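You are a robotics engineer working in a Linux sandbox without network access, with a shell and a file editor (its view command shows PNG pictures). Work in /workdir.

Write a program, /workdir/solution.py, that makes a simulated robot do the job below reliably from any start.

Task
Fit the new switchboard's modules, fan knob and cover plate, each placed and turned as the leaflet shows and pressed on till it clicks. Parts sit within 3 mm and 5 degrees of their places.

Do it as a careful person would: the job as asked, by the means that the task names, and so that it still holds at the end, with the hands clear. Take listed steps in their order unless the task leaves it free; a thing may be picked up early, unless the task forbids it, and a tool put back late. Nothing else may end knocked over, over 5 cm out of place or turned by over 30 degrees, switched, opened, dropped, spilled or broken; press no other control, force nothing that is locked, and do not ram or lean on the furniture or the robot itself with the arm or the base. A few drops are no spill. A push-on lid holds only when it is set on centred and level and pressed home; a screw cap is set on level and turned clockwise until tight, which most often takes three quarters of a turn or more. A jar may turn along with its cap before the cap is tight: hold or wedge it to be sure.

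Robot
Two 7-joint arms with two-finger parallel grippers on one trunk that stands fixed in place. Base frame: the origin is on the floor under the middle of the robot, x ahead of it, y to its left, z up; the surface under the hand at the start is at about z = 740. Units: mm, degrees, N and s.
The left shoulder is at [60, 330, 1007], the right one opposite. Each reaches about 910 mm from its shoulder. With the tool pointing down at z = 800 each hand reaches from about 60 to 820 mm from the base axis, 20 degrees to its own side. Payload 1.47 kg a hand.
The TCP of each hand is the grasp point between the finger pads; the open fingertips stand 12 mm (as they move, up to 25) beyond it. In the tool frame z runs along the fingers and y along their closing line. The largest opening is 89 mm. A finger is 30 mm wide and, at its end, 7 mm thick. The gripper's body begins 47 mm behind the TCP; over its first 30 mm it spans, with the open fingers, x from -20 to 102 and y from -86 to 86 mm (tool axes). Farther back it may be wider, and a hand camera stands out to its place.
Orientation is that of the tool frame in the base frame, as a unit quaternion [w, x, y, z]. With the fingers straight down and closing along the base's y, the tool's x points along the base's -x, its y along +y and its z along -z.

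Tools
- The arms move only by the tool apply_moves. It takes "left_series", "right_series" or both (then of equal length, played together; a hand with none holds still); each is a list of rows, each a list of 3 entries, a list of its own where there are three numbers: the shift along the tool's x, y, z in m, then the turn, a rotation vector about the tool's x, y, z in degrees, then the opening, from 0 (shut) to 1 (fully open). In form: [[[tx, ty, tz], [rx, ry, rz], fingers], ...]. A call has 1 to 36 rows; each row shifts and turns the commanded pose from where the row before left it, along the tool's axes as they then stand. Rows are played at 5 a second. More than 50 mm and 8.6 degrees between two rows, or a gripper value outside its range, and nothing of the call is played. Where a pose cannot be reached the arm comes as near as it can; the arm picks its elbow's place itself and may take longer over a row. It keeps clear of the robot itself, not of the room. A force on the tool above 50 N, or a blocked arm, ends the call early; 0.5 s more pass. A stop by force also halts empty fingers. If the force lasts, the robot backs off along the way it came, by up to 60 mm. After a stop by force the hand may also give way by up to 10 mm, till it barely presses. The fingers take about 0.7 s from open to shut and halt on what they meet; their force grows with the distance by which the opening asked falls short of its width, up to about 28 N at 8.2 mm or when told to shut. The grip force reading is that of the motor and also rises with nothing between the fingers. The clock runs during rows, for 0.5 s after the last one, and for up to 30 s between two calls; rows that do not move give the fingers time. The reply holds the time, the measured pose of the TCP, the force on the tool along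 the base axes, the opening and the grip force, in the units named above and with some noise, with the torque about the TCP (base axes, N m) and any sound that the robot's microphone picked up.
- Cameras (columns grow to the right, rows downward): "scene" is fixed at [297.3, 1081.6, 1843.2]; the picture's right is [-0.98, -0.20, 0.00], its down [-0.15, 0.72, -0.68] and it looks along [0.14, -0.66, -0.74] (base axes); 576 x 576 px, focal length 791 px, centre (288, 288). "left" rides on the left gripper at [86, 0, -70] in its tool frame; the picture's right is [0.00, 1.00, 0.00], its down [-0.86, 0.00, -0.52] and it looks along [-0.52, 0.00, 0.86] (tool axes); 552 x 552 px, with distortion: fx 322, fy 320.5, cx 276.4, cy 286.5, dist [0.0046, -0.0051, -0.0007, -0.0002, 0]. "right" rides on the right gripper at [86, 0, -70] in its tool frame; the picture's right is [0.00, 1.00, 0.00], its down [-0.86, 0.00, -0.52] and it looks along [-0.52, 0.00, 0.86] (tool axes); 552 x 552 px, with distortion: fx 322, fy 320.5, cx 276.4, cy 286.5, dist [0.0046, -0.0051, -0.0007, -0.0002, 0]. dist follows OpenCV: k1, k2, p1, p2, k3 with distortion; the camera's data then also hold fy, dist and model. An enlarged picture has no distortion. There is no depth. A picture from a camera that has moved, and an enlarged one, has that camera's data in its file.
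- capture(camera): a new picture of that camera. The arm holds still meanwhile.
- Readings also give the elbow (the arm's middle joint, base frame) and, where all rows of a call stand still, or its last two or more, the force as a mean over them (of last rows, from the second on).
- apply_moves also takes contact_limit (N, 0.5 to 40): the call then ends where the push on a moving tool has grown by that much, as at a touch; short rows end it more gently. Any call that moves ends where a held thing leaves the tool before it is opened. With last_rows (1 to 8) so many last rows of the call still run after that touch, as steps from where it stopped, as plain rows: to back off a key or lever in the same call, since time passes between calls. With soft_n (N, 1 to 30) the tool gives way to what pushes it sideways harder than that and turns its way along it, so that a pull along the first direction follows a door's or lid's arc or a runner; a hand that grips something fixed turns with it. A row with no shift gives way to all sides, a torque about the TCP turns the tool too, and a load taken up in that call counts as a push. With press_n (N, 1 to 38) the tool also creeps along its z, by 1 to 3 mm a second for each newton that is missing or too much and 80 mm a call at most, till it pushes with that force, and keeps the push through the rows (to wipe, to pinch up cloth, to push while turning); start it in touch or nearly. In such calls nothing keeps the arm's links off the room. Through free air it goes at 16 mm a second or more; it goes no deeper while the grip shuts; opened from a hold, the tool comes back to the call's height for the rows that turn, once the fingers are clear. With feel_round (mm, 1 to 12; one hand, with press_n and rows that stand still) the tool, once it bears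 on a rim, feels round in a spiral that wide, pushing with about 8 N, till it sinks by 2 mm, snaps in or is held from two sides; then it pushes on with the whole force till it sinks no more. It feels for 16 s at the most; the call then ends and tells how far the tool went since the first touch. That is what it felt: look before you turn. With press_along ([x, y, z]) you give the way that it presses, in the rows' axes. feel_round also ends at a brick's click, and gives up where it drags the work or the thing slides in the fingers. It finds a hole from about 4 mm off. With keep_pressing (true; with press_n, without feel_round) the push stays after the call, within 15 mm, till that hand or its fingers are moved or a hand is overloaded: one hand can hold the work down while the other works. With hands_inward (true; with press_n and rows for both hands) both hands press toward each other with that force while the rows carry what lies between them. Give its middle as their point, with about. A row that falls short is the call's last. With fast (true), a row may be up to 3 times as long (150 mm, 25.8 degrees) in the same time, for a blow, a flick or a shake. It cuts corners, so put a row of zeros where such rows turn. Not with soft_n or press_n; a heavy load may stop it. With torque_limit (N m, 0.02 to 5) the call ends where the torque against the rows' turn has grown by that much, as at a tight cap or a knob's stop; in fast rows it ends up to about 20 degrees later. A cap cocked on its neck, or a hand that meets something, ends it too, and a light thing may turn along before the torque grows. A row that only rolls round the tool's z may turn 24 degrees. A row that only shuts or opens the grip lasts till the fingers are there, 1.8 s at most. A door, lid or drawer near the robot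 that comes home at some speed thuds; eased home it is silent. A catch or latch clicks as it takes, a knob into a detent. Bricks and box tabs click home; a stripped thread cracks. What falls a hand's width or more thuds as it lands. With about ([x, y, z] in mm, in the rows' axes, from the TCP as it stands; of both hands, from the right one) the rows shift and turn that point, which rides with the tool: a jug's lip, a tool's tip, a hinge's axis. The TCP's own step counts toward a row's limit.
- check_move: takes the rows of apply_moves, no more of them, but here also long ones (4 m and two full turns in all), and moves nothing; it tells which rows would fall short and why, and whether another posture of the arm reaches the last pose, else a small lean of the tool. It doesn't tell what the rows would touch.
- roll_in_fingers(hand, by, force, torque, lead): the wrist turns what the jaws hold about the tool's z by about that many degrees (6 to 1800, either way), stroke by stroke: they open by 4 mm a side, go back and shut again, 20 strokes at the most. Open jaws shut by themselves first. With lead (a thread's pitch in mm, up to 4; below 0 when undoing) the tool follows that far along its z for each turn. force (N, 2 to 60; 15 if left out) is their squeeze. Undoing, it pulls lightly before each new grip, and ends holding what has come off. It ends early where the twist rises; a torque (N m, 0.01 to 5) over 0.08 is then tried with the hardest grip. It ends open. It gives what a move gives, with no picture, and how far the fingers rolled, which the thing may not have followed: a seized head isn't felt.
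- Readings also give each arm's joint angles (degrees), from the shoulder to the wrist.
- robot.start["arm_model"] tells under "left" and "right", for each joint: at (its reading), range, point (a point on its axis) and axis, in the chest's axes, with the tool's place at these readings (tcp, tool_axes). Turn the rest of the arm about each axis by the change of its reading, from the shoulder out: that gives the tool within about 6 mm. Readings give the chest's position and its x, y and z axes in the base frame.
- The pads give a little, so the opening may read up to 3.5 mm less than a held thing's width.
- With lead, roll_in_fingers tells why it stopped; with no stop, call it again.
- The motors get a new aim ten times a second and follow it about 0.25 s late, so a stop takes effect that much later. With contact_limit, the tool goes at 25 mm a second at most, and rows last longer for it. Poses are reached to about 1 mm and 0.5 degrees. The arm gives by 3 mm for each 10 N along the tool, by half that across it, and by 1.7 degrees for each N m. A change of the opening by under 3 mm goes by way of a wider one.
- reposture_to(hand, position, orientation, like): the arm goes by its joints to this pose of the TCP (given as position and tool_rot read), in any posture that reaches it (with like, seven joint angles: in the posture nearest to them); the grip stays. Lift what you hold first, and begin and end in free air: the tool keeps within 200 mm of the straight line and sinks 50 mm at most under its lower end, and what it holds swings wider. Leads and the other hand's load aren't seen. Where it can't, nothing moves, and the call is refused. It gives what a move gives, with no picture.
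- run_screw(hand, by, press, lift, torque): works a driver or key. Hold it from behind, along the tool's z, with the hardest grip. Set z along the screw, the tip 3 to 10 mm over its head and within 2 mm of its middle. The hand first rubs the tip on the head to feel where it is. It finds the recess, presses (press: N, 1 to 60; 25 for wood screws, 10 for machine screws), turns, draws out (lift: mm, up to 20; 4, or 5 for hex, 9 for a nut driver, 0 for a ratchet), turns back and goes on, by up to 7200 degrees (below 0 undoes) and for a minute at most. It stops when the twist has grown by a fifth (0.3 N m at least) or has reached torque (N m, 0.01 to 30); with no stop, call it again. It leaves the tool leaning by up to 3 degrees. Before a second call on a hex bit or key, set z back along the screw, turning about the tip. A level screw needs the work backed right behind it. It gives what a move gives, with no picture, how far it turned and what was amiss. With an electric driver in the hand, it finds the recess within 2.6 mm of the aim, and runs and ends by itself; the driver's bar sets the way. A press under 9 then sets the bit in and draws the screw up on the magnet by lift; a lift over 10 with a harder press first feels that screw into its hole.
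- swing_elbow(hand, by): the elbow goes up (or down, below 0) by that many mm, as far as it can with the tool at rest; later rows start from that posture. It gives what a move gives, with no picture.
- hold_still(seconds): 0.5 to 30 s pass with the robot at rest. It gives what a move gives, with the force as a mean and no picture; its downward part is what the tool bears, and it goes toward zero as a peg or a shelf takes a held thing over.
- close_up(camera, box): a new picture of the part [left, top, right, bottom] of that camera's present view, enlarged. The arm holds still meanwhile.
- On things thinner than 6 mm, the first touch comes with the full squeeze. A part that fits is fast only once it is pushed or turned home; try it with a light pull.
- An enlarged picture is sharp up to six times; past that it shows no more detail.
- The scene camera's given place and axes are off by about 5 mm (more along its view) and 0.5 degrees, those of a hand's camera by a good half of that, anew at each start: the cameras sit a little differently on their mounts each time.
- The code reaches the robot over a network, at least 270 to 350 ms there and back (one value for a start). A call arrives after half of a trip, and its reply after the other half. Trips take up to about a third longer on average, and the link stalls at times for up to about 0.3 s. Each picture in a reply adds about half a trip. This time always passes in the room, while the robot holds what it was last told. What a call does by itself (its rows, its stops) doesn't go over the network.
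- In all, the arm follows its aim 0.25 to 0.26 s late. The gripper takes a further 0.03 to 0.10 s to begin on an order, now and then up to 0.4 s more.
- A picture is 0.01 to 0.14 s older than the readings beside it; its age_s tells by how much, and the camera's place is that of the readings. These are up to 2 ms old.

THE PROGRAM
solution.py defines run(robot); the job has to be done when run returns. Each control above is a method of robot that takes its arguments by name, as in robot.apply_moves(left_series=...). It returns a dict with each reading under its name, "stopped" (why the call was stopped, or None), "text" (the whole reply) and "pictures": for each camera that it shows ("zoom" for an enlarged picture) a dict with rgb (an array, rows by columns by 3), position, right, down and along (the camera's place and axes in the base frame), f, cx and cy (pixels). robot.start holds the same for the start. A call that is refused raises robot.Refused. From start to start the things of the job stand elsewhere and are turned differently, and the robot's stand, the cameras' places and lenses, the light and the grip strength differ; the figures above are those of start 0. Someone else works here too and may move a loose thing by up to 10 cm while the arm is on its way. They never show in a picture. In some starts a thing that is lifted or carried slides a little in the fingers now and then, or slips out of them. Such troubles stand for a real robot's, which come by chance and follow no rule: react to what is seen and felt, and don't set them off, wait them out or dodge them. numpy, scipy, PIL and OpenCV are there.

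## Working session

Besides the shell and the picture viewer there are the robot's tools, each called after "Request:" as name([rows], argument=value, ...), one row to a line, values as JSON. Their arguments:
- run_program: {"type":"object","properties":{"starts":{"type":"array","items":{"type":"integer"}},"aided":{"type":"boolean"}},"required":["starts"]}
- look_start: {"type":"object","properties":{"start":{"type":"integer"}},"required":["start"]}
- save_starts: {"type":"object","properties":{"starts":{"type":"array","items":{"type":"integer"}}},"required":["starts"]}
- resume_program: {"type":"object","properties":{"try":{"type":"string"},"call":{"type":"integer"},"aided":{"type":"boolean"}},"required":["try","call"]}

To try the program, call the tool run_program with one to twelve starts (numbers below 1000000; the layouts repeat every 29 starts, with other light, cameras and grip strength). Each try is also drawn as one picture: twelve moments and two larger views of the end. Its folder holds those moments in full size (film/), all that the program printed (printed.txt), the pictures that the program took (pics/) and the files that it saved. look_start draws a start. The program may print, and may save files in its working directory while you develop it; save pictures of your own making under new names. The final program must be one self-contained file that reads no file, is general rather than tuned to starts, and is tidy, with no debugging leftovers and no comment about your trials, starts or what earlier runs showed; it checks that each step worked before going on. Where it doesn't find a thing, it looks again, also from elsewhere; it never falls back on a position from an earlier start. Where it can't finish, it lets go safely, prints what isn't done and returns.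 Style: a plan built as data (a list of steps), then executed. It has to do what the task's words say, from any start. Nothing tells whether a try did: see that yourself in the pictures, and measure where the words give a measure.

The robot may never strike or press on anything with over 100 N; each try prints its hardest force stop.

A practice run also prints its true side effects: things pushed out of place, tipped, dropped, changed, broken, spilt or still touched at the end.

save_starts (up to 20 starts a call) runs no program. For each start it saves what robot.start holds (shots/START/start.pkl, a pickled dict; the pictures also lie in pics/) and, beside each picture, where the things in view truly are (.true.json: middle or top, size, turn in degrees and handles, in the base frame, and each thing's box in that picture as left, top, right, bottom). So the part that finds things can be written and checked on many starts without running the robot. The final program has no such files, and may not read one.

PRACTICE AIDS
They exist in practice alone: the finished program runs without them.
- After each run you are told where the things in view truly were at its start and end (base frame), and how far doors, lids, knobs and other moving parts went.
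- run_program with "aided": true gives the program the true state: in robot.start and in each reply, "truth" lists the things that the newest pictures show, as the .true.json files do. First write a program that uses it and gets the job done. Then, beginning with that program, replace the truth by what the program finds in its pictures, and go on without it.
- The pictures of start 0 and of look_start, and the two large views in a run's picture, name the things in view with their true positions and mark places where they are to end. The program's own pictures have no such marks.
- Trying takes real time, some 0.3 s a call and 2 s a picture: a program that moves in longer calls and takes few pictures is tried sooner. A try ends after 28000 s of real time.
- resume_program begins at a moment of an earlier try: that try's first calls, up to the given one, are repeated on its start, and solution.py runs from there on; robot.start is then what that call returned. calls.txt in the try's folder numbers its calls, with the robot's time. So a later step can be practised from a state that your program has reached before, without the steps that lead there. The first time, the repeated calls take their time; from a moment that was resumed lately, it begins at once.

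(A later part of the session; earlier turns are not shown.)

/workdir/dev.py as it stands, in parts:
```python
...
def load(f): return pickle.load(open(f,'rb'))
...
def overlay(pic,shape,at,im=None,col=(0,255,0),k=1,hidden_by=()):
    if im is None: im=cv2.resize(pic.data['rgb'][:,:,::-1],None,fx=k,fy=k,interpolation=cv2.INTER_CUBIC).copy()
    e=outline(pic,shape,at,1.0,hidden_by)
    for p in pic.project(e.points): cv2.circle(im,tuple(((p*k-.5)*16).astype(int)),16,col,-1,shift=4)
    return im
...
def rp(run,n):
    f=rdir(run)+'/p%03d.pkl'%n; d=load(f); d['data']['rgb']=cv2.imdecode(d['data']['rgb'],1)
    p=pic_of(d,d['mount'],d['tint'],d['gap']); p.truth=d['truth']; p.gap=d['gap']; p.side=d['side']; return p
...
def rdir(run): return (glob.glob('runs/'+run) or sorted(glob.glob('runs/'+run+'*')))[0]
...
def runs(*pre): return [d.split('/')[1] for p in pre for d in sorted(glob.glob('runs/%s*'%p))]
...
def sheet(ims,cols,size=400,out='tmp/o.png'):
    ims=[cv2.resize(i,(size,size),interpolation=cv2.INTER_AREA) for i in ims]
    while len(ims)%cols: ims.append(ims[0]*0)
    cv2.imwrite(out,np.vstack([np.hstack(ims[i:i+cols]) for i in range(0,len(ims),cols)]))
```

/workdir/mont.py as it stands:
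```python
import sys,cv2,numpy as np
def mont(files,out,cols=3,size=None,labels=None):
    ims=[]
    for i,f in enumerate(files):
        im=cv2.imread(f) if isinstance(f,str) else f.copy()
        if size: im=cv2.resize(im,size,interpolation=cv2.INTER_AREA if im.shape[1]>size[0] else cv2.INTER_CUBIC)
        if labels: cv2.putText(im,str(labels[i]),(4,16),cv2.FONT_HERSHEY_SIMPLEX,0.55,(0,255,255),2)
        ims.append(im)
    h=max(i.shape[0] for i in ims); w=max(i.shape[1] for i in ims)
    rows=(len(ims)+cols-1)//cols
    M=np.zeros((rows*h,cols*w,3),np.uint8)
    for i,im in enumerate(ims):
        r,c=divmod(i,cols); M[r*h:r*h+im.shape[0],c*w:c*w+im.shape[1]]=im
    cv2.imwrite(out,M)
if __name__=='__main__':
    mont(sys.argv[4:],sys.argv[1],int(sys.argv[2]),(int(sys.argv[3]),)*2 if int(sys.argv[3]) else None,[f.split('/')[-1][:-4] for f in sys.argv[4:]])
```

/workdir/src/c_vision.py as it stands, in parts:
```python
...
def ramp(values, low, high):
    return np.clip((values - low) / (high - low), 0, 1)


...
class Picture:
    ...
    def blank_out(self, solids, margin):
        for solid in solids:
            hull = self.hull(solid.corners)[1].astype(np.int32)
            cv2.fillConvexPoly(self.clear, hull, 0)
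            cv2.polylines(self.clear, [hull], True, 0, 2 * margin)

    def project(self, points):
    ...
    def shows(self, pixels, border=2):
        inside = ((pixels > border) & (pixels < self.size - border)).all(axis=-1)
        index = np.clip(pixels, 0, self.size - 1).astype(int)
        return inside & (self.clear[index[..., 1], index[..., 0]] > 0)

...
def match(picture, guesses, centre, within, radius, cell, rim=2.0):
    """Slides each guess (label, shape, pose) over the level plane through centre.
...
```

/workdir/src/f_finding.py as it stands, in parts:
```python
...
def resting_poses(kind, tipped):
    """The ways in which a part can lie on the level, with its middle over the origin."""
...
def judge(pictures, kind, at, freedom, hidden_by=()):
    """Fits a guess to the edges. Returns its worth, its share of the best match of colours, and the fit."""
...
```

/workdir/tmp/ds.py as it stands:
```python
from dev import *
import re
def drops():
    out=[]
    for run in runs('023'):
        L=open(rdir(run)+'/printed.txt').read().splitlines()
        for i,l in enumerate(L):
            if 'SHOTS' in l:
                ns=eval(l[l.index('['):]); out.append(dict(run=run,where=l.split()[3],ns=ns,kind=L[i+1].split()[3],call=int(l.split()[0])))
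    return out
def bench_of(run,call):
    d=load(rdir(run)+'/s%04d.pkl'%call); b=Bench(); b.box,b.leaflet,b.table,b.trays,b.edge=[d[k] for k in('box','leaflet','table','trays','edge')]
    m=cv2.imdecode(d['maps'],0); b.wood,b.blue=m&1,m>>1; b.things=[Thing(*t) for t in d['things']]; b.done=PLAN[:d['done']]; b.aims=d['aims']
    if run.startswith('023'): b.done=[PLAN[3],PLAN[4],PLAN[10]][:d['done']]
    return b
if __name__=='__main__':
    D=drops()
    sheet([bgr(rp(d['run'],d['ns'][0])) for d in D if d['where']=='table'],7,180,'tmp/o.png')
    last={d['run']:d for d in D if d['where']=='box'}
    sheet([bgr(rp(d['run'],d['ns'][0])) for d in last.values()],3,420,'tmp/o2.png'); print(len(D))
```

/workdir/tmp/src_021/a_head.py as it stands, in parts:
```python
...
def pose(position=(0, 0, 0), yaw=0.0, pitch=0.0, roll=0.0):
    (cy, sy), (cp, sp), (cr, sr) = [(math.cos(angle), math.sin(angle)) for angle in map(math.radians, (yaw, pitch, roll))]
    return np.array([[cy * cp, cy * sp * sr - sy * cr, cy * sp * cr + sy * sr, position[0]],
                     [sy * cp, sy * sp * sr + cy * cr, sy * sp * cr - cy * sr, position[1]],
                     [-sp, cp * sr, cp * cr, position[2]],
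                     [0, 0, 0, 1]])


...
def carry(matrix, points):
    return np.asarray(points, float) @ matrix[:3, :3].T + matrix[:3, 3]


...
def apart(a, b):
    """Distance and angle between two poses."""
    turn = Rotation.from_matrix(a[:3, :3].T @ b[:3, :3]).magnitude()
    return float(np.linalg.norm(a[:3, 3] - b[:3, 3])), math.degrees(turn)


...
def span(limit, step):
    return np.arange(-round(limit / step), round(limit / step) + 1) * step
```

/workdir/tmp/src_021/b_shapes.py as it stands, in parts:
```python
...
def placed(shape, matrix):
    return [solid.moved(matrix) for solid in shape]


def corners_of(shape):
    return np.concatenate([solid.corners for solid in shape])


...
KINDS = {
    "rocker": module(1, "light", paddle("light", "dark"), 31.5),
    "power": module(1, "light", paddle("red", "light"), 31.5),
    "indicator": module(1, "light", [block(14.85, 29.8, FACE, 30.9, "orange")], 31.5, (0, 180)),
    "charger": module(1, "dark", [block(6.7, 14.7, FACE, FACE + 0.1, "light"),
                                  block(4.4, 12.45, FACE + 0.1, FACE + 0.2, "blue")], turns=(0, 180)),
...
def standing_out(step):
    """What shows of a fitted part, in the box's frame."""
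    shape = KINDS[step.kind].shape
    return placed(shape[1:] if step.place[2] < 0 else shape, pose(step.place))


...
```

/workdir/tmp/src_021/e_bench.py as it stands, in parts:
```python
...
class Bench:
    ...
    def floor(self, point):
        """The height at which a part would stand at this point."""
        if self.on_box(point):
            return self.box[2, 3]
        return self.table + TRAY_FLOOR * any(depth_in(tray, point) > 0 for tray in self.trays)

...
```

View /workdir/tmp/o.png

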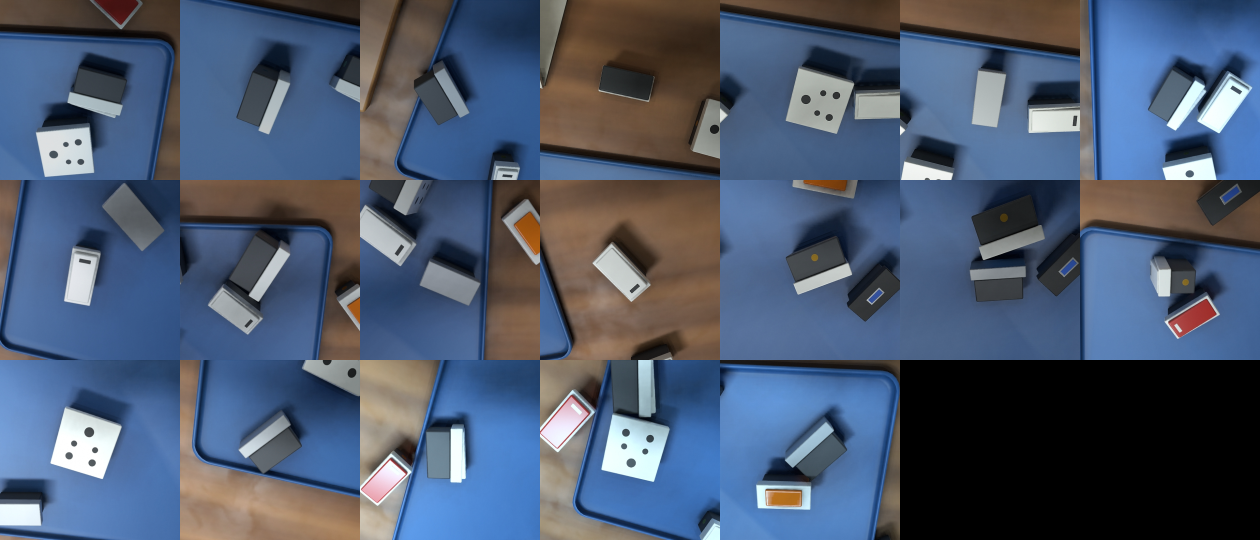

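View /workdir/tmp/o2.png

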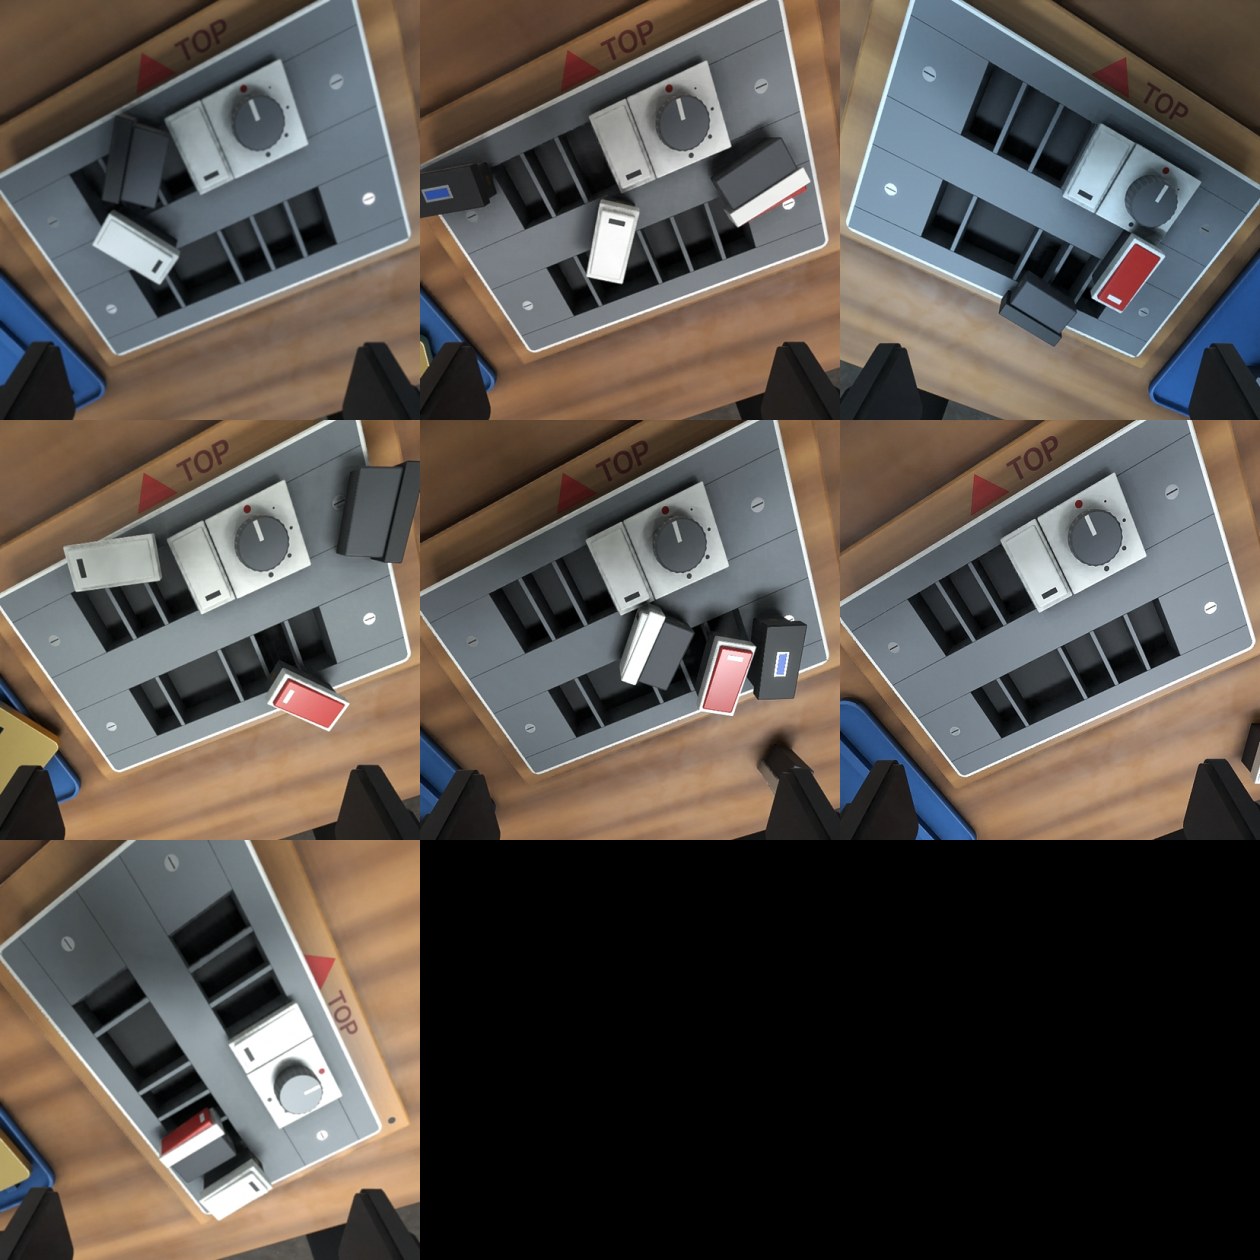

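```bash
cd /workdir; cat > tmp/j.py <<'E'
from dev import *
s=load(glob.glob('shots/*/start.pkl')[0])
for side in ('left','right'):
    m=s['arm_model'][side]; print(side,m['at'],m['range']); print(np.array(m['axis'])); print(np.array(m['point']))
E
./py tmp/j.py; grep -h -E "cannot|SHORT|wound" runs/021_*/printed.txt runs/023_*/printed.txt | sed -e 's/  */ /g' | cut -c1-260 | awk '{k=$3" "$4" "$11" "$12" "$13" "$14" "$15" "$16; if (c[k]++<3) print}' | head -70
```

```text
left [37.3, -20.53, -14.53, 115.7, -5.08, 84.24, -155.81] [[-175.0, 175.0], [-116.0, 118.0], [-175.0, 175.0], [-3.0, 181.0], [-175.0, 175.0], [-95.0, 178.0], [-175.0, 175.0]]
[[ 0.    0.   -1.  ]
 [ 0.61  0.8   0.  ]
 [ 0.28 -0.21 -0.94]
 [ 0.4   0.91 -0.09]
 [-0.91  0.41  0.1 ]
 [ 0.41  0.91  0.  ]
 [-0.    0.    1.  ]]
[[ 60.  330.    0. ]
 [ 60.  330.    0. ]
 [-21.7 392.3 274.4]
 [ 24.1 373.9 292.2]
 [344.9 237.5 334.7]
 [344.9 237.5 334.7]
 [414.2 206.4 237.7]]
right [81.1, -29.83, -45.82, 114.53, -20.95, 87.41, -139.68] [[-175.0, 175.0], [-116.0, 118.0], [-175.0, 175.0], [-3.0, 181.0], [-175.0, 175.0], [-95.0, 178.0], [-175.0, 175.0]]
[[ 0.    0.    1.  ]
 [-0.99  0.15  0.  ]
 [-0.08 -0.49  0.87]
 [-0.59  0.72  0.36]
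 [ 0.76  0.65 -0.04]
 [-0.65  0.76 -0.  ]
 [ 0.   -0.   -1.  ]]
[[  60.  -330.     0. ]
 [  60.  -330.     0. ]
 [  37.5 -474.   254.2]
 [  79.6 -448.4  272.4]
 [ 360.8 -246.   329.3]
 [ 360.8 -246.   329.3]
 [ 418.8 -196.8  232.4]]
138 274.3 wound left [-151. 53. 139. 144. -34. 68. 6.]
139 279.5 unwound left [ -7. -39. -15. 146. -5. 58. -18.]
156 309.5 wound right [-153. 52. 140. 143. -32. 68. 4.]
157 314.9 unwound right [ -7. -40. -16. 145. -5. 59. -18.]
Trying again: it cannot be seen how the rocker sits in the fingers.
Trying again: it cannot be seen how the rocker sits in the fingers.
Trying again: it cannot be seen how the rocker sits in the fingers.
 20 40.0 wound left [ 126. 41. -158. 144. 26. 64. -45.]
 21 44.9 unwound left [ -7. -39. -16. 145. -5. 59. -18.]
417 765.0 wound left [-145. 57. 136. 142. -38. 72. 10.]
418 769.4 unwound left [ -7. -39. -15. 145. -5. 59. -18.]
 34 68.0 wound right [-136. 65. 133. 142. -46. 78. 17.]
 35 72.6 unwound right [ -7. -39. -15. 145. -5. 58. -18.]
 20 42.4 wound left [ 126. 40. -158. 143. 26. 64. -45.]
 21 48.1 unwound left [ -7. -38. -16. 144. -5. 59. -19.]
 35 72.5 wound right [-143. 59. 136. 142. -40. 74. 12.]
 36 77.2 unwound right [ -7. -39. -15. 145. -5. 60. -18.]
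 96 187.4 cannot right [726. 46.2 857. 92.2 35. ] short: row 7 (row 7: the arm is stretched; short by 153.0 mm and 0.0 degrees; another posture of the arm reaches the last pose)
Trying again: the rocker cannot be brought to its place.
104 196.4 cannot right [726. 46.4 825.8 92.2 35. ] short: row 10, 11 (row 10: the arm is stretched; short by 155.0 mm and 0.0 degrees; another posture of the arm reaches the last pose)
105 196.4 cannot right [726.1 45. 826.4 92.2 45. ] short: row 10, 11 (row 10: the arm is stretched; short by 146.0 mm and 0.0 degrees; another posture of the arm reaches the last pose)
106 196.4 cannot right [726.1 44.1 829. 92.2 35. ] short: row 10, 11 (row 10: the arm is stretched; short by 154.0 mm and 0.0 degrees; another posture of the arm reaches the last pose)
124 232.6 wound right [-133. 68. 132. 141. -49. 82. 18.]
125 237.2 unwound right [ -7. -39. -16. 145. -6. 58. -19.]
159 299.7 cannot right [726.6 23.8 858.2 92.3 35. ] short: row 7 (row 7: the arm is stretched; short by 146.0 mm and 0.0 degrees; another posture of the arm reaches the last pose)
Trying again: the rocker cannot be brought to its place.
187 344.6 wound right [-136. 64. 133. 141. -46. 78. 16.]
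188 350.2 unwound right [ -7. -38. -16. 144. -5. 59. -19.]
276 514.7 wound left [-154. 51. 140. 143. -31. 67. 4.]
277 520.6 unwound left [ -7. -39. -15. 145. -5. 59. -18.]
 20 45.3 wound left [ 126. 40. -158. 144. 25. 63. -44.]
 21 50.2 unwound left [ -7. -38. -16. 144. -5. 58. -18.]
 35 73.7 wound right [-154. 52. 140. 144. -31. 67. 4.]
 36 78.1 unwound right [ -7. -39. -16. 145. -6. 59. -18.]
154 299.2 wound right [ 111. 44. -147. 142. 34. 69. -53.]
155 303.3 unwound right [ -7. -38. -16. 144. -5. 58. -19.]
181 353.7 wound left [-152. 52. 140. 143. -32. 68. 5.]
 34 65.1 wound right [-153. 52. 140. 143. -32. 67. 4.]
 35 70.1 unwound right [ -7. -39. -15. 145. -6. 59. -18.]
246 462.8 wound left [-150. 53. 138. 143. -34. 68. 6.]
247 468.4 unwound left [ -7. -39. -16. 145. -5. 58. -19.]
 20 43.0 wound left [-154. 51. 140. 144. -31. 66. 4.]
 21 47.8 unwound left [ -7. -39. -16. 145. -5. 58. -19.]
 35 70.7 wound right [-144. 59. 136. 142. -40. 73. 11.]
 36 75.3 unwound right [ -7. -40. -16. 145. -5. 59. -19.]
147 278.9 wound left [-142. 60. 135. 142. -41. 74. 12.]
165 311.4 wound right [ 116. 44. -151. 144. 32. 67. -50.]
166 315.3 unwound right [ -7. -39. -16. 146. -5. 58. -18.]
 2 6.5 wound right [-155. 51. 141. 143. -30. 66. 3.]
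 35 66.1 wound right [-136. 65. 133. 141. -46. 78. 17.]
139 257.0 move l SHORT to [804.9 77.3 849.2 6.7 24. ] off [ 1.7 -1.4 15.2 -0.2 0.9] F [-4.1 0.7 19.5] gap 44.3 [[42.6, 68.5, -49.9, 50.1, 40.8, 52.7, 14.8]]
146 263.1 move l SHORT to [806.5 77.7 848.9 6.8 24. ] off [-0. -0.6 15.5 -0.1 0.4] F [-2.1 1.6 24.3] gap 44.9 [[41.9, 68.2, -48.8, 49.7, 40.1, 53.0, 15.1]]
153 269.3 move l SHORT to [803.6 76.8 845.9 7.7 24. ] off [ 3. 0.7 15.2 -0.4 1. ] F [-0.2 3.1 16.5] gap 45.2 [[42.4, 68.1, -48.5, 50.8, 39.1, 51.7, 16.1]]
160 275.4 move l SHORT to [805.2 77.9 846.3 8.1 24. ] off [ 2.4 -0.5 14.7 -0.2 0.8] F [-1.3 4.3 23. ] gap 45.2 [[41.5, 68.6, -47.8, 49.1, 38.1, 52.6, 17.4]]
167 281.7 move l SHORT to [804.9 75.6 843.9 8.6 24. ] off [ 2.7 1.7 15.6 -0. 0.8] F [-3. 5. 20.7] gap 45.2 [[41.3, 68.8, -47.4, 48.6, 37.0, 52.7, 18.7]]
174 287.7 move l SHORT to [807.6 77.1 845.7 8.7 24. ] off [ 0.8 0.3 13.9 -0.3 0.7] F [-3.2 4.8 23.2] gap 45.2 [[40.6, 68.7, -46.4, 48.1, 36.3, 52.8, 18.7]]
181 293.7 move l SHORT to [803.9 75.6 849.3 8.7 24. ] off [ 3.1 1.4 10.2 0.5 0.7] F [ 2.4 3.3 16.1] gap 45.2 [[41.0, 68.2, -46.2, 48.9, 35.5, 52.5, 19.7]]
234 378.2 move l SHORT to [818.5 83.3 847.5 8.8 24. ] off [ 2.5 0.4 14.7 -0.3 1.1] F [-2.6 2.6 15.7] gap 45.1 [[24.2, 64.5, -9.0, 43.2, -4.9, 50.6, 33.0]]
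241 384.6 move l SHORT to [819.2 83.5 846.4 8.7 24. ] off [ 2.4 -0.3 15.6 0.2 0.7] F [-0.7 3. 20. ] gap 45.1 [[24.1, 65.5, -9.1, 41.3, -4.8, 51.9, 33.2]]
248 390.7 move l SHORT to [816.4 83.1 845.7 8.8 24. ] off [ 4.3 -0.3 16.3 -0.2 1.2] F [ 1.4 2.9 20.4] gap 45.1 [[24.5, 64.3, -9.3, 43.7, -5.2, 50.3, 33.3]]
255 397.0 move l SHORT to [817.8 84.4 845.9 8.8 24. ] off [ 2.4 -1.5 16. 0. 1. ] F [-0.2 1. 22.1] gap 45.1 [[24.3, 64.5, -9.1, 43.1, -4.9, 50.8, 33.3]]
262 403.1 move l SHORT to [818. 82.2 845.8 8.7 24. ] off [ 2.8 0.1 16.1 0.1 1.1] F [-1.6 1.6 22.8] gap 45.1 [[24.4, 64.8, -9.2, 42.7, -5.0, 50.9, 33.4]]
269 409.1 move l SHORT to [820.5 83.8 845.9 8.7 24. ] off [ 1.6 -1.4 15.9 -0.2 0.9] F [-2.1 3.2 22.3] gap 45.1 [[24.0, 66.0, -8.9, 40.4, -4.9, 52.2, 32.8]]
276 415.1 move l SHORT to [815.6 82.8 846.1 8.6 24. ] off [ 4.3 -0.3 15.2 -0.2 1.7] F [ 6.3 0.3 18.9] gap 45.1 [[24.6, 63.1, -9.2, 46.2, -5.3, 48.5, 33.5]]
378 533.9 move l SHORT to [845. 96. 848.6 11.6 35. ] off [ 2.4 -2.2 15.5 -0.1 0.4] F [-4.8 0.1 16.4] gap 44.5 [[25.2, 64.4, -11.6, 48.0, -13.6, 38.8, 43.1]]
534 719.5 move l SHORT to [853. 100.1 859.3 12.7 45. ] off [ -2.2 -10.6 16.1 -0.5 0.9] F [-1.4 -7.2 14.9] gap 44.8 [[171.7, -84.7, -95.9, 56.2, -124.3, 67.0, 69.6]]
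539 723.2 move l SHORT to [853.5 99.7 856.5 12.8 45. ] off [ 1.1 0.4 11.1 -0.1 0.8] F [-0.8 -6.9 33.2] gap 45.8 [[171.7, -85.3, -96.5, 55.1, -124.6, 66.6, 69.1]]
546 729.5 move l SHORT to [855.3 100.7 856.4 12.7 45. ] off [-0.5 -2.9 10.2 -0.3 0.5] F [-1.8 -1. 14.9] gap 46.3 [[172.1, -85.2, -96.7, 54.6, -123.9, 66.4, 68.5]]
 20 41.8 wound left [ 124. 41. -156. 144. 27. 64. -46.]
 21 46.6 unwound left [ -8. -39. -15. 146. -5. 58. -18.]
```

```bash
cd /workdir; cat > tmp/j.py <<'E'
from dev import *
import re
J=[]
for run in runs('021','023'):
    for l in open(rdir(run)+'/printed.txt'):
        if ' plan ' in l:
            j=[float(x) for x in l[l.rindex('[')+1:l.rindex(']')].split()]
            if len(j)==7: J.append(j)
J=np.array(J); print(len(J))
U=np.unique((J/8).round()*8,axis=0)
for u in U[np.argsort(U[:,2])]: print(u.astype(int).tolist(),end=' ')
E
./py tmp/j.py; echo; grep -h -E "cannot" runs/023_*/printed.txt | sed -e 's/  */ /g' | cut -c1-260 | head -20
```

```text
132
[48, 72, -56, 64, 32, 64, 72] [48, 48, -56, 80, 24, 64, 80] [32, -56, -48, 144, -40, 72, 8] [40, -64, -48, 144, -48, 80, 16] [64, -80, -48, 136, -64, 96, 32] [64, -80, -48, 136, -56, 96, 32] [64, -88, -48, 136, -64, 104, 32] [80, -72, -48, 128, -64, 96, 48] [48, 64, -48, 56, 56, 56, -40] [56, -72, -48, 144, -56, 88, 24] [72, -88, -48, 136, -64, 104, 32] [64, -88, -48, 136, -64, 96, 32] [48, -72, -48, 144, -48, 80, 16] [48, -64, -48, 144, -48, 80, 16] [72, -96, -48, 136, -64, 104, 32] [32, -56, -40, 144, -32, 64, 8] [32, -56, -40, 144, -40, 72, 8] [72, 64, -40, 72, -16, 40, 88] [64, 56, -40, 64, 32, 56, 16] [24, -48, -40, 144, -32, 64, 0] [48, 48, -32, 64, 24, 72, 16] [16, -48, -32, 144, -24, 64, -8] [8, -40, -32, 144, -16, 64, -8] [16, -48, -32, 144, -24, 64, 0] [40, 40, -32, 96, 32, 40, -16] [24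, -48, -32, 144, -24, 64, 0] [16, -48, -32, 144, -16, 64, -8] [48, 56, -32, 56, 32, 80, 16] [48, 56, -32, 64, 24, 56, 16] [40, 48, -24, 64, 24, 72, 16] [40, 48, -24, 64, 16, 72, -72] [0, -40, -24, 144, -16, 64, -16] [40, 56, -24, 56, 32, 48, -32] [40, 56, -24, 48, 24, 80, -64] [48, 56, -24, 64, 16, 56, 32] [56, 56, -24, 72, -16, 48, 88] [56, 64, -24, 56, 40, 40, -32] [48, 56, -16, 64, -8, 48, 80] [40, 48, -16, 64, 8, 64, 120] [40, 48, -16, 56, 16, 72, 24] [32, 48, -16, 64, 40, 48, -56] [24, 56, -16, 56, 16, 80, -88] [32, 56, -16, 64, 32, 48, -48] [32, 48, -16, 64, 40, 64, -80] [32, 48, -16, 64, 8, 72, -64] [-8, -40, -16, 144, -8, 56, -16] [0, -40, -16, 144, -8, 64, -16] [-8, -40, -16, 144, 0, 56, -16] [40, 56, -8, 56, -8, 48, 40] [32, 40, -8, 72, 8, 64, -72] [24, 48, -8, 64, 32, 56, -72] [40, 48, -8, 64, 0, 56, 32] [-16, -40, -8, 144, 0, 56, -24] [24, -16, 0, 128, 0, 48, 0] [-24, -40, 0, 144, 8, 56, -32] [-24, -40, 0, 144, 8, 56, -24] [8, 16, 0, 88, 0, 56, 0] [8, 24, 0, 88, 0, 48, 0] [24, 24, 0, 120, -16, 32, 40] [-24, -40, 0, 144, 8, 64, -32] [8, 16, 0, 96, 0, 56, 0] [24, 24, 0, 112, 0, 40, -104] [8, 48, 8, 72, -64, 72, 120] [-32, -40, 8, 144, 16, 64, -32] [16, -8, 8, 112, 0, 56, 0] [24, 24, 8, 120, -16, 32, 40] [32, 48, 8, 64, 16, 48, -56] [24, 56, 8, 56, -8, 72, -56] [16, 24, 8, 112, -8, 48, 32] [24, 48, 16, 64, -8, 72, -56] [16, 48, 16, 56, -8, 72, -56] [16, 24, 16, 112, -8, 48, 32] [8, 56, 16, 48, -16, 80, -64] [-40, -40, 16, 144, 16, 64, -40] [-48, -40, 16, 144, 24, 64, -40] [0, 32, 16, 104, 8, 16, -32] [24, 48, 16, 56, -8, 72, -48] [24, 48, 16, 64, -8, 72, 32] [24, 56, 16, 48, -8, 80, -56] [8, 48, 24, 64, 8, 48, -56] [8, 48, 24, 72, 8, 48, -72] [16, 56, 24, 56, -8, 64, -56] [-56, -40, 24, 144, 24, 64, -48] [-48, -40, 24, 144, 24, 64, -48] [-56, -40, 24, 144, 32, 64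, -48] [-64, -48, 32, 144, 32, 72, -56] [-64, -48, 32, 144, 32, 64, -48] [8, 56, 32, 64, -16, 48, -32] [16, 56, 32, 56, -24, 80, -48] [-24, 32, 48, 112, -40, 88, 168] [-24, 32, 48, 96, -32, 64, 32] [-16, 56, 56, 72, -48, 80, -48] [-32, 56, 64, 80, -40, 64, -56] 
233 404.4 cannot right [ 543.2 -303.7 826.4 -71.2 0. ] short: row 3, 4 (row 3: joint 3, 5 at its end (1 is at the shoulder); short by 25.0 mm and 37.0 degrees; another posture of the arm reaches the last pose)
234 404.4 cannot right [ 705.4 -394.8 826.4 6. 0. ] short: row 2 (row 2: joint 3 at its end (1 is at the shoulder); short by 32.0 mm and 27.0 degrees; another posture of the arm reaches the last pose)
274 453.5 cannot left [554.9 -24.2 882.8 50.1 50. ] short: row 4 (row 4: joint 1 at its end (1 is at the shoulder); short by 22.0 mm and 14.0 degrees; another posture of the arm reaches the last pose)
275 453.5 cannot left [572.1 -3.7 910. 50.1 35. ] short: row 4 (row 4: joint 1 at its end (1 is at the shoulder); short by 6.0 mm and 5.0 degrees; another posture of the arm reaches the last pose)
296 497.6 cannot left [554.9 -24.2 882.8 50.1 50. ] short: row 2 (row 2: joint 1 at its end (1 is at the shoulder); short by 22.0 mm and 15.0 degrees; another posture of the arm reaches the last pose)
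300 503.0 cannot left [572.1 -3.7 910. 50.1 35. ] short: row 4 (row 4: joint 1 at its end (1 is at the shoulder); short by 6.0 mm and 4.0 degrees; another posture of the arm reaches the last pose)
324 546.5 cannot left [554.9 -24.2 882.8 50.1 50. ] short: row 4 (row 4: joint 1 at its end (1 is at the shoulder); short by 22.0 mm and 14.0 degrees; another posture of the arm reaches the last pose)
325 546.5 cannot left [572.1 -3.7 910. 50.1 35. ] short: row 4 (row 4: joint 1 at its end (1 is at the shoulder); short by 6.0 mm and 5.0 degrees; another posture of the arm reaches the last pose)
238 420.4 cannot right [ 688.5 -266.8 826.3 41.4 -0. ] short: row 2 (row 2: the arm is stretched; short by 39.0 mm and 14.0 degrees; another posture of the arm reaches the last pose)
245 433.1 cannot right [625.4 -69.2 864. 52.4 0. ] short: row 1 (row 1: the arm is stretched; short by 72.0 mm and 1.0 degrees; another posture of the arm reaches the last pose)
246 433.1 cannot right [585.6 102.1 868.2 43.8 0. ] short: row 1 (row 1: the arm is stretched; short by 146.0 mm and 4.0 degrees; another posture of the arm reaches the last pose)
247 433.1 cannot right [674.6 -4.6 852.1 72.1 0. ] short: row 2, 3 (row 2: the arm is stretched; short by 167.0 mm and 3.0 degrees; another posture of the arm reaches the last pose)
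248 433.1 cannot right [652.2 -28.6 854.6 79.8 0. ] short: row 1 (row 1: the arm is stretched; short by 121.0 mm and 5.0 degrees; another posture of the arm reaches the last pose)
249 433.1 cannot right [615.9 79.7 867.5 64.8 0. ] short: row 1 (row 1: the arm is stretched; short by 158.0 mm and 1.0 degrees; another posture of the arm reaches the last pose)
250 433.1 cannot right [581.6 -15.1 864.5 75.3 0. ] short: row 1 (row 1: the arm is stretched; short by 57.0 mm and 2.0 degrees; another posture of the arm reaches the last pose)
251 433.1 cannot right [622.1 54. 854.9 92.5 0. ] short: row 2 (row 2: the arm is stretched; short by 145.0 mm and 9.0 degrees; another posture of the arm reaches the last pose)
252 433.1 cannot right [606.7 75.9 865.3 96.4 0. ] short: row 1 (row 1: the arm is stretched; short by 147.0 mm and 10.0 degrees; another posture of the arm reaches the last pose)
253 433.1 cannot right [663. 19.5 859.9 44.6 0. ] short: row 2, 3 (row 2: the arm is stretched; short by 169.0 mm and 5.0 degrees; another posture of the arm reaches the last pose)
254 433.1 cannot right [629.6 4.7 857.3 74.1 0. ] short: row 3 (row 3: the arm is stretched; short by 112.0 mm and 0.0 degrees; another posture of the arm reaches the last pose)
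271 471.3 cannot right [ 788.3 -277.3 824.5 -45.9 12. ] short: row 2 (row 2: joint 7 at its end (1 is at the shoulder); short by 175.0 mm and 17.0 degrees; another posture of the arm reaches the last pose)
```

```bash
cd /workdir; cat > tmp/e1.py <<'E'
import sys; sys.path.insert(0,'tmp')
from ds import *
def rests(kind): return list(resting_poses(kind,False))+list(resting_poses(kind,True))
def against_plate(picture,bench):
    other=copy.copy(picture); other.clear=picture.clear.copy()
    other.blank_out([s for step in bench.done for s in placed(standing_out(step),bench.box) if not s.flat],0)
    px=picture.project(carry(bench.box,[(x,y,0) for x in span(100,5) for y in (-64,0,64)])); c,r=px[picture.shows(px)].astype(int).T
    shade=np.log((picture.tones[0]+8)/(np.median(picture.tones[0][r,c])+8))
    neutral=picture.looks[...,0]+picture.looks[...,1]
    other.looks=np.dstack([neutral*ramp(shade,0.15,0.35),neutral*ramp(-shade,0.2,0.4),picture.looks[...,2:]]).astype(np.float32)
    return other
def examine(pictures,kinds,spot,within,N=10,cell=1.5,looks=None,hid=()):
    guesses=[(kind,KINDS[kind].shape,pose(spot,yaw)@rest) for kind in kinds for rest in rests(kind) for yaw in range(0,360,15)]
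    chosen=[]
    for picture in looks or pictures:
        n=0
        for _,_,kind,at in match(picture,guesses,spot+(0,0,15),within,radius=44,cell=cell):
            if n<N and not any(kind==rival and apart(at,other)[1]<40 and apart(at,other)[0]<6 for rival,other in chosen):
                chosen.append((kind,at)); n+=1
    judged=[(*judge(pictures,kind,at,(3,3,2,5,5,6),hid),kind,i) for i,(kind,at) in enumerate(chosen)]
    judged.sort(key=lambda e:-e[0]); return judged
def mid(kind,at):
    c=corners_of(KINDS[kind].shape); return carry(at,(c.min(0)+c.max(0))/2)
if __name__=='__main__':
    where=sys.argv[1]; ims=[]
    for d in drops():
        if d['where']!=where: continue
        P=[rp(d['run'],n) for n in d['ns']]; b=bench_of(d['run'],d['call']); t0=time.time()
        line=[l for l in open(rdir(d['run'])+'/printed.txt') if 'DROPPED' in l and int(l.split()[0])>=d['call']][0]
        c=np.array(eval(line[line.rindex('['):line.rindex(']')+1])); tilt=line.split()[-1]
        if where=='table':
            spot=np.r_[c[:2]+(6,-5),b.floor(c)]; J=examine(P,[d['kind']],spot,20)
        else:
            if c[2]<795: continue
            J=examine(P,[d['kind']],b.box[:3,3],120,cell=2,looks=[against_plate(p,b) for p in P])
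        w,sh,f,k,i=J[0]; m=mid(k,f.pose)
        riv=[e for e in J if np.linalg.norm(mid(e[3],e[2].pose)-m)>4 or abs(e[2].pose[:3,2]@f.pose[:3,2])<.9]
        print(d['run'][4:],k,len(P),'tilt',tilt,'->%.0f'%math.degrees(math.acos(f.pose[2,2])),'err',(m-c).round(1),'w%d sh%.2f sup%.2f #%d'%(w,sh,f.support,i),'rival w%d sup%.2f'%(riv[0][0],riv[0][2].support) if riv else '','%.0fs'%(time.time()-t0),flush=True)
        ims.append(overlay(P[0],KINDS[k].shape,f.pose))
    sheet(ims,6 if where=='table' else 4,230 if where=='table' else 340,'tmp/o_%s.png'%where)
E
(./py tmp/e1.py table > tmp/e1t.txt 2>&1 &) ; ./py tmp/e1.py box; sleep 20; cat tmp/e1t.txt
```

```text
start58 rocker 3 tilt 0 ->0 err [-0.1 -0.   0.3] w406 sh0.81 sup0.88 #12 rival w-17 sup0.27 8s
start58 charger 3 tilt 86 ->90 err [-1.1 -1.   1.7] w88 sh0.78 sup0.33 #26 rival w52 sup0.29 10s
start61 power 3 tilt 85 ->85 err [-1.1 -0.4  0.6] w316 sh0.66 sup0.72 #12 rival w-79 sup0.26 9s
start61 rocker 3 tilt 0 ->0 err [-0.4  0.   0.5] w405 sh0.82 sup0.88 #28 rival w174 sup0.58 10s
start61 charger 3 tilt 0 ->166 err [-96.3 -93.2  -1.1] w43 sh0.63 sup0.29 #18 rival w41 sup0.34 8s
start67 power 3 tilt 0 ->0 err [-0.2 -0.3  0.6] w500 sh0.80 sup0.84 #0 rival w-25 sup0.33 10s
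start67 charger 3 tilt 85 ->90 err [31.3 -0.5  2.5] w69 sh0.69 sup0.34 #2 rival w67 sup0.34 11s
start72 power 3 tilt 0 ->1 err [-4.7 -3.9  0.4] w-33 sh0.20 sup0.51 #18 rival w-33 sup0.24 12s
start72 rocker 3 tilt 0 ->1 err [0.1 0.6 0.3] w332 sh0.86 sup0.79 #22 rival w5 sup0.32 11s
start72 charger 3 tilt 85 ->83 err [ 2.7  7.8 -1. ] w140 sh0.77 sup0.41 #13 rival w111 sup0.39 11s
start73 power 3 tilt 0 ->0 err [ 0.2 -0.2  0.3] w417 sh0.60 sup0.79 #24 rival w-52 sup0.27 12s
start73 rocker 3 tilt 85 ->84 err [ 0.6  0.  -0.3] w240 sh0.48 sup0.67 #10 rival w-41 sup0.24 12s
start73 charger 3 tilt 0 ->165 err [ 4.6 99.4 -0.8] w67 sh0.70 sup0.30 #12 rival w39 sup0.32 12s
start83 power 3 tilt 0 ->0 err [-5.9  1.1  0.3] w116 sh0.51 sup0.50 #26 rival w-47 sup0.28 13s
start83 rocker 3 tilt 0 ->86 err [105.5  17.4  -7.9] w-87 sh0.17 sup0.31 #26 rival w-88 sup0.18 12s
start58 rocker 3 tilt 85 ->82 err [-1.2  0.5  0.2] w310 sh0.84 sup0.75 #0 rival w16 sup0.37 9s
start58 socket 3 tilt 85 ->86 err [-0.4  0.2 -0.5] w357 sh0.65 sup0.75 #3 rival w-43 sup0.32 12s
start58 blank 3 tilt 93 ->93 err [-0.7 -0.  -0.3] w261 sh0.55 sup0.79 #0 rival w19 sup0.42 8s
start61 rocker 3 tilt 180 ->180 err [ 0.4 -0.4 -0.4] w352 sh0.76 sup0.94 #1 rival w-11 sup0.46 9s
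start61 socket 3 tilt 0 ->83 err [-14.9  15.9   6.6] w-47 sh-0.08 sup0.00 #16 rival w-53 sup0.00 8s
start61 blank 3 tilt 0 ->0 err [-0.1 -0.3 -0.6] w312 sh0.80 sup0.94 #1 rival w-95 sup0.33 7s
start67 rocker 3 tilt 85 ->86 err [-0.5  0.1  0.3] w289 sh0.68 sup0.83 #1 rival w-56 sup0.27 10s
start72 rocker 3 tilt 0 ->1 err [-0.3 -0.3  0.2] w441 sh0.83 sup0.98 #0 rival w-152 sup0.25 12s
start72 socket 3 tilt 85 ->86 err [-0.5  0.3 -0.6] w448 sh0.69 sup0.85 #2 rival w-192 sup0.21 14s
start72 blank 3 tilt 0 ->0 err [ 0.3 -0.2 -0.5] w299 sh0.79 sup0.90 #1 rival w-63 sup0.35 9s
start73 rocker 3 tilt 0 ->1 err [ 0.1 -0.6 -0.4] w384 sh0.80 sup0.87 #0 rival w-94 sup0.38 10s
start73 socket 3 tilt 83 ->82 err [ 0.2 -0.3  0.9] w485 sh0.84 sup0.85 #2 rival w-143 sup0.24 13s
start73 blank 3 tilt 85 ->84 err [ 0.2 -0.3 -0. ] w243 sh0.66 sup0.74 #1 rival w50 sup0.45 10s
start80 rocker 3 tilt 83 ->82 err [-0.1  0.4 -0.3] w322 sh0.78 sup0.87 #4 rival w-13 sup0.39 10s
start80 socket 3 tilt 0 ->1 err [-0.4 -0.3  0.2] w447 sh0.86 sup0.68 #0 rival w-130 sup0.16 16s
start80 blank 3 tilt 85 ->86 err [ 0.2 -0.1  0.4] w272 sh0.59 sup0.81 #0 rival w1 sup0.43 11s
start83 rocker 3 tilt 85 ->84 err [ 0.4 -0.7  0.1] w373 sh0.62 sup0.89 #0 rival w-40 sup0.37 10s
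```

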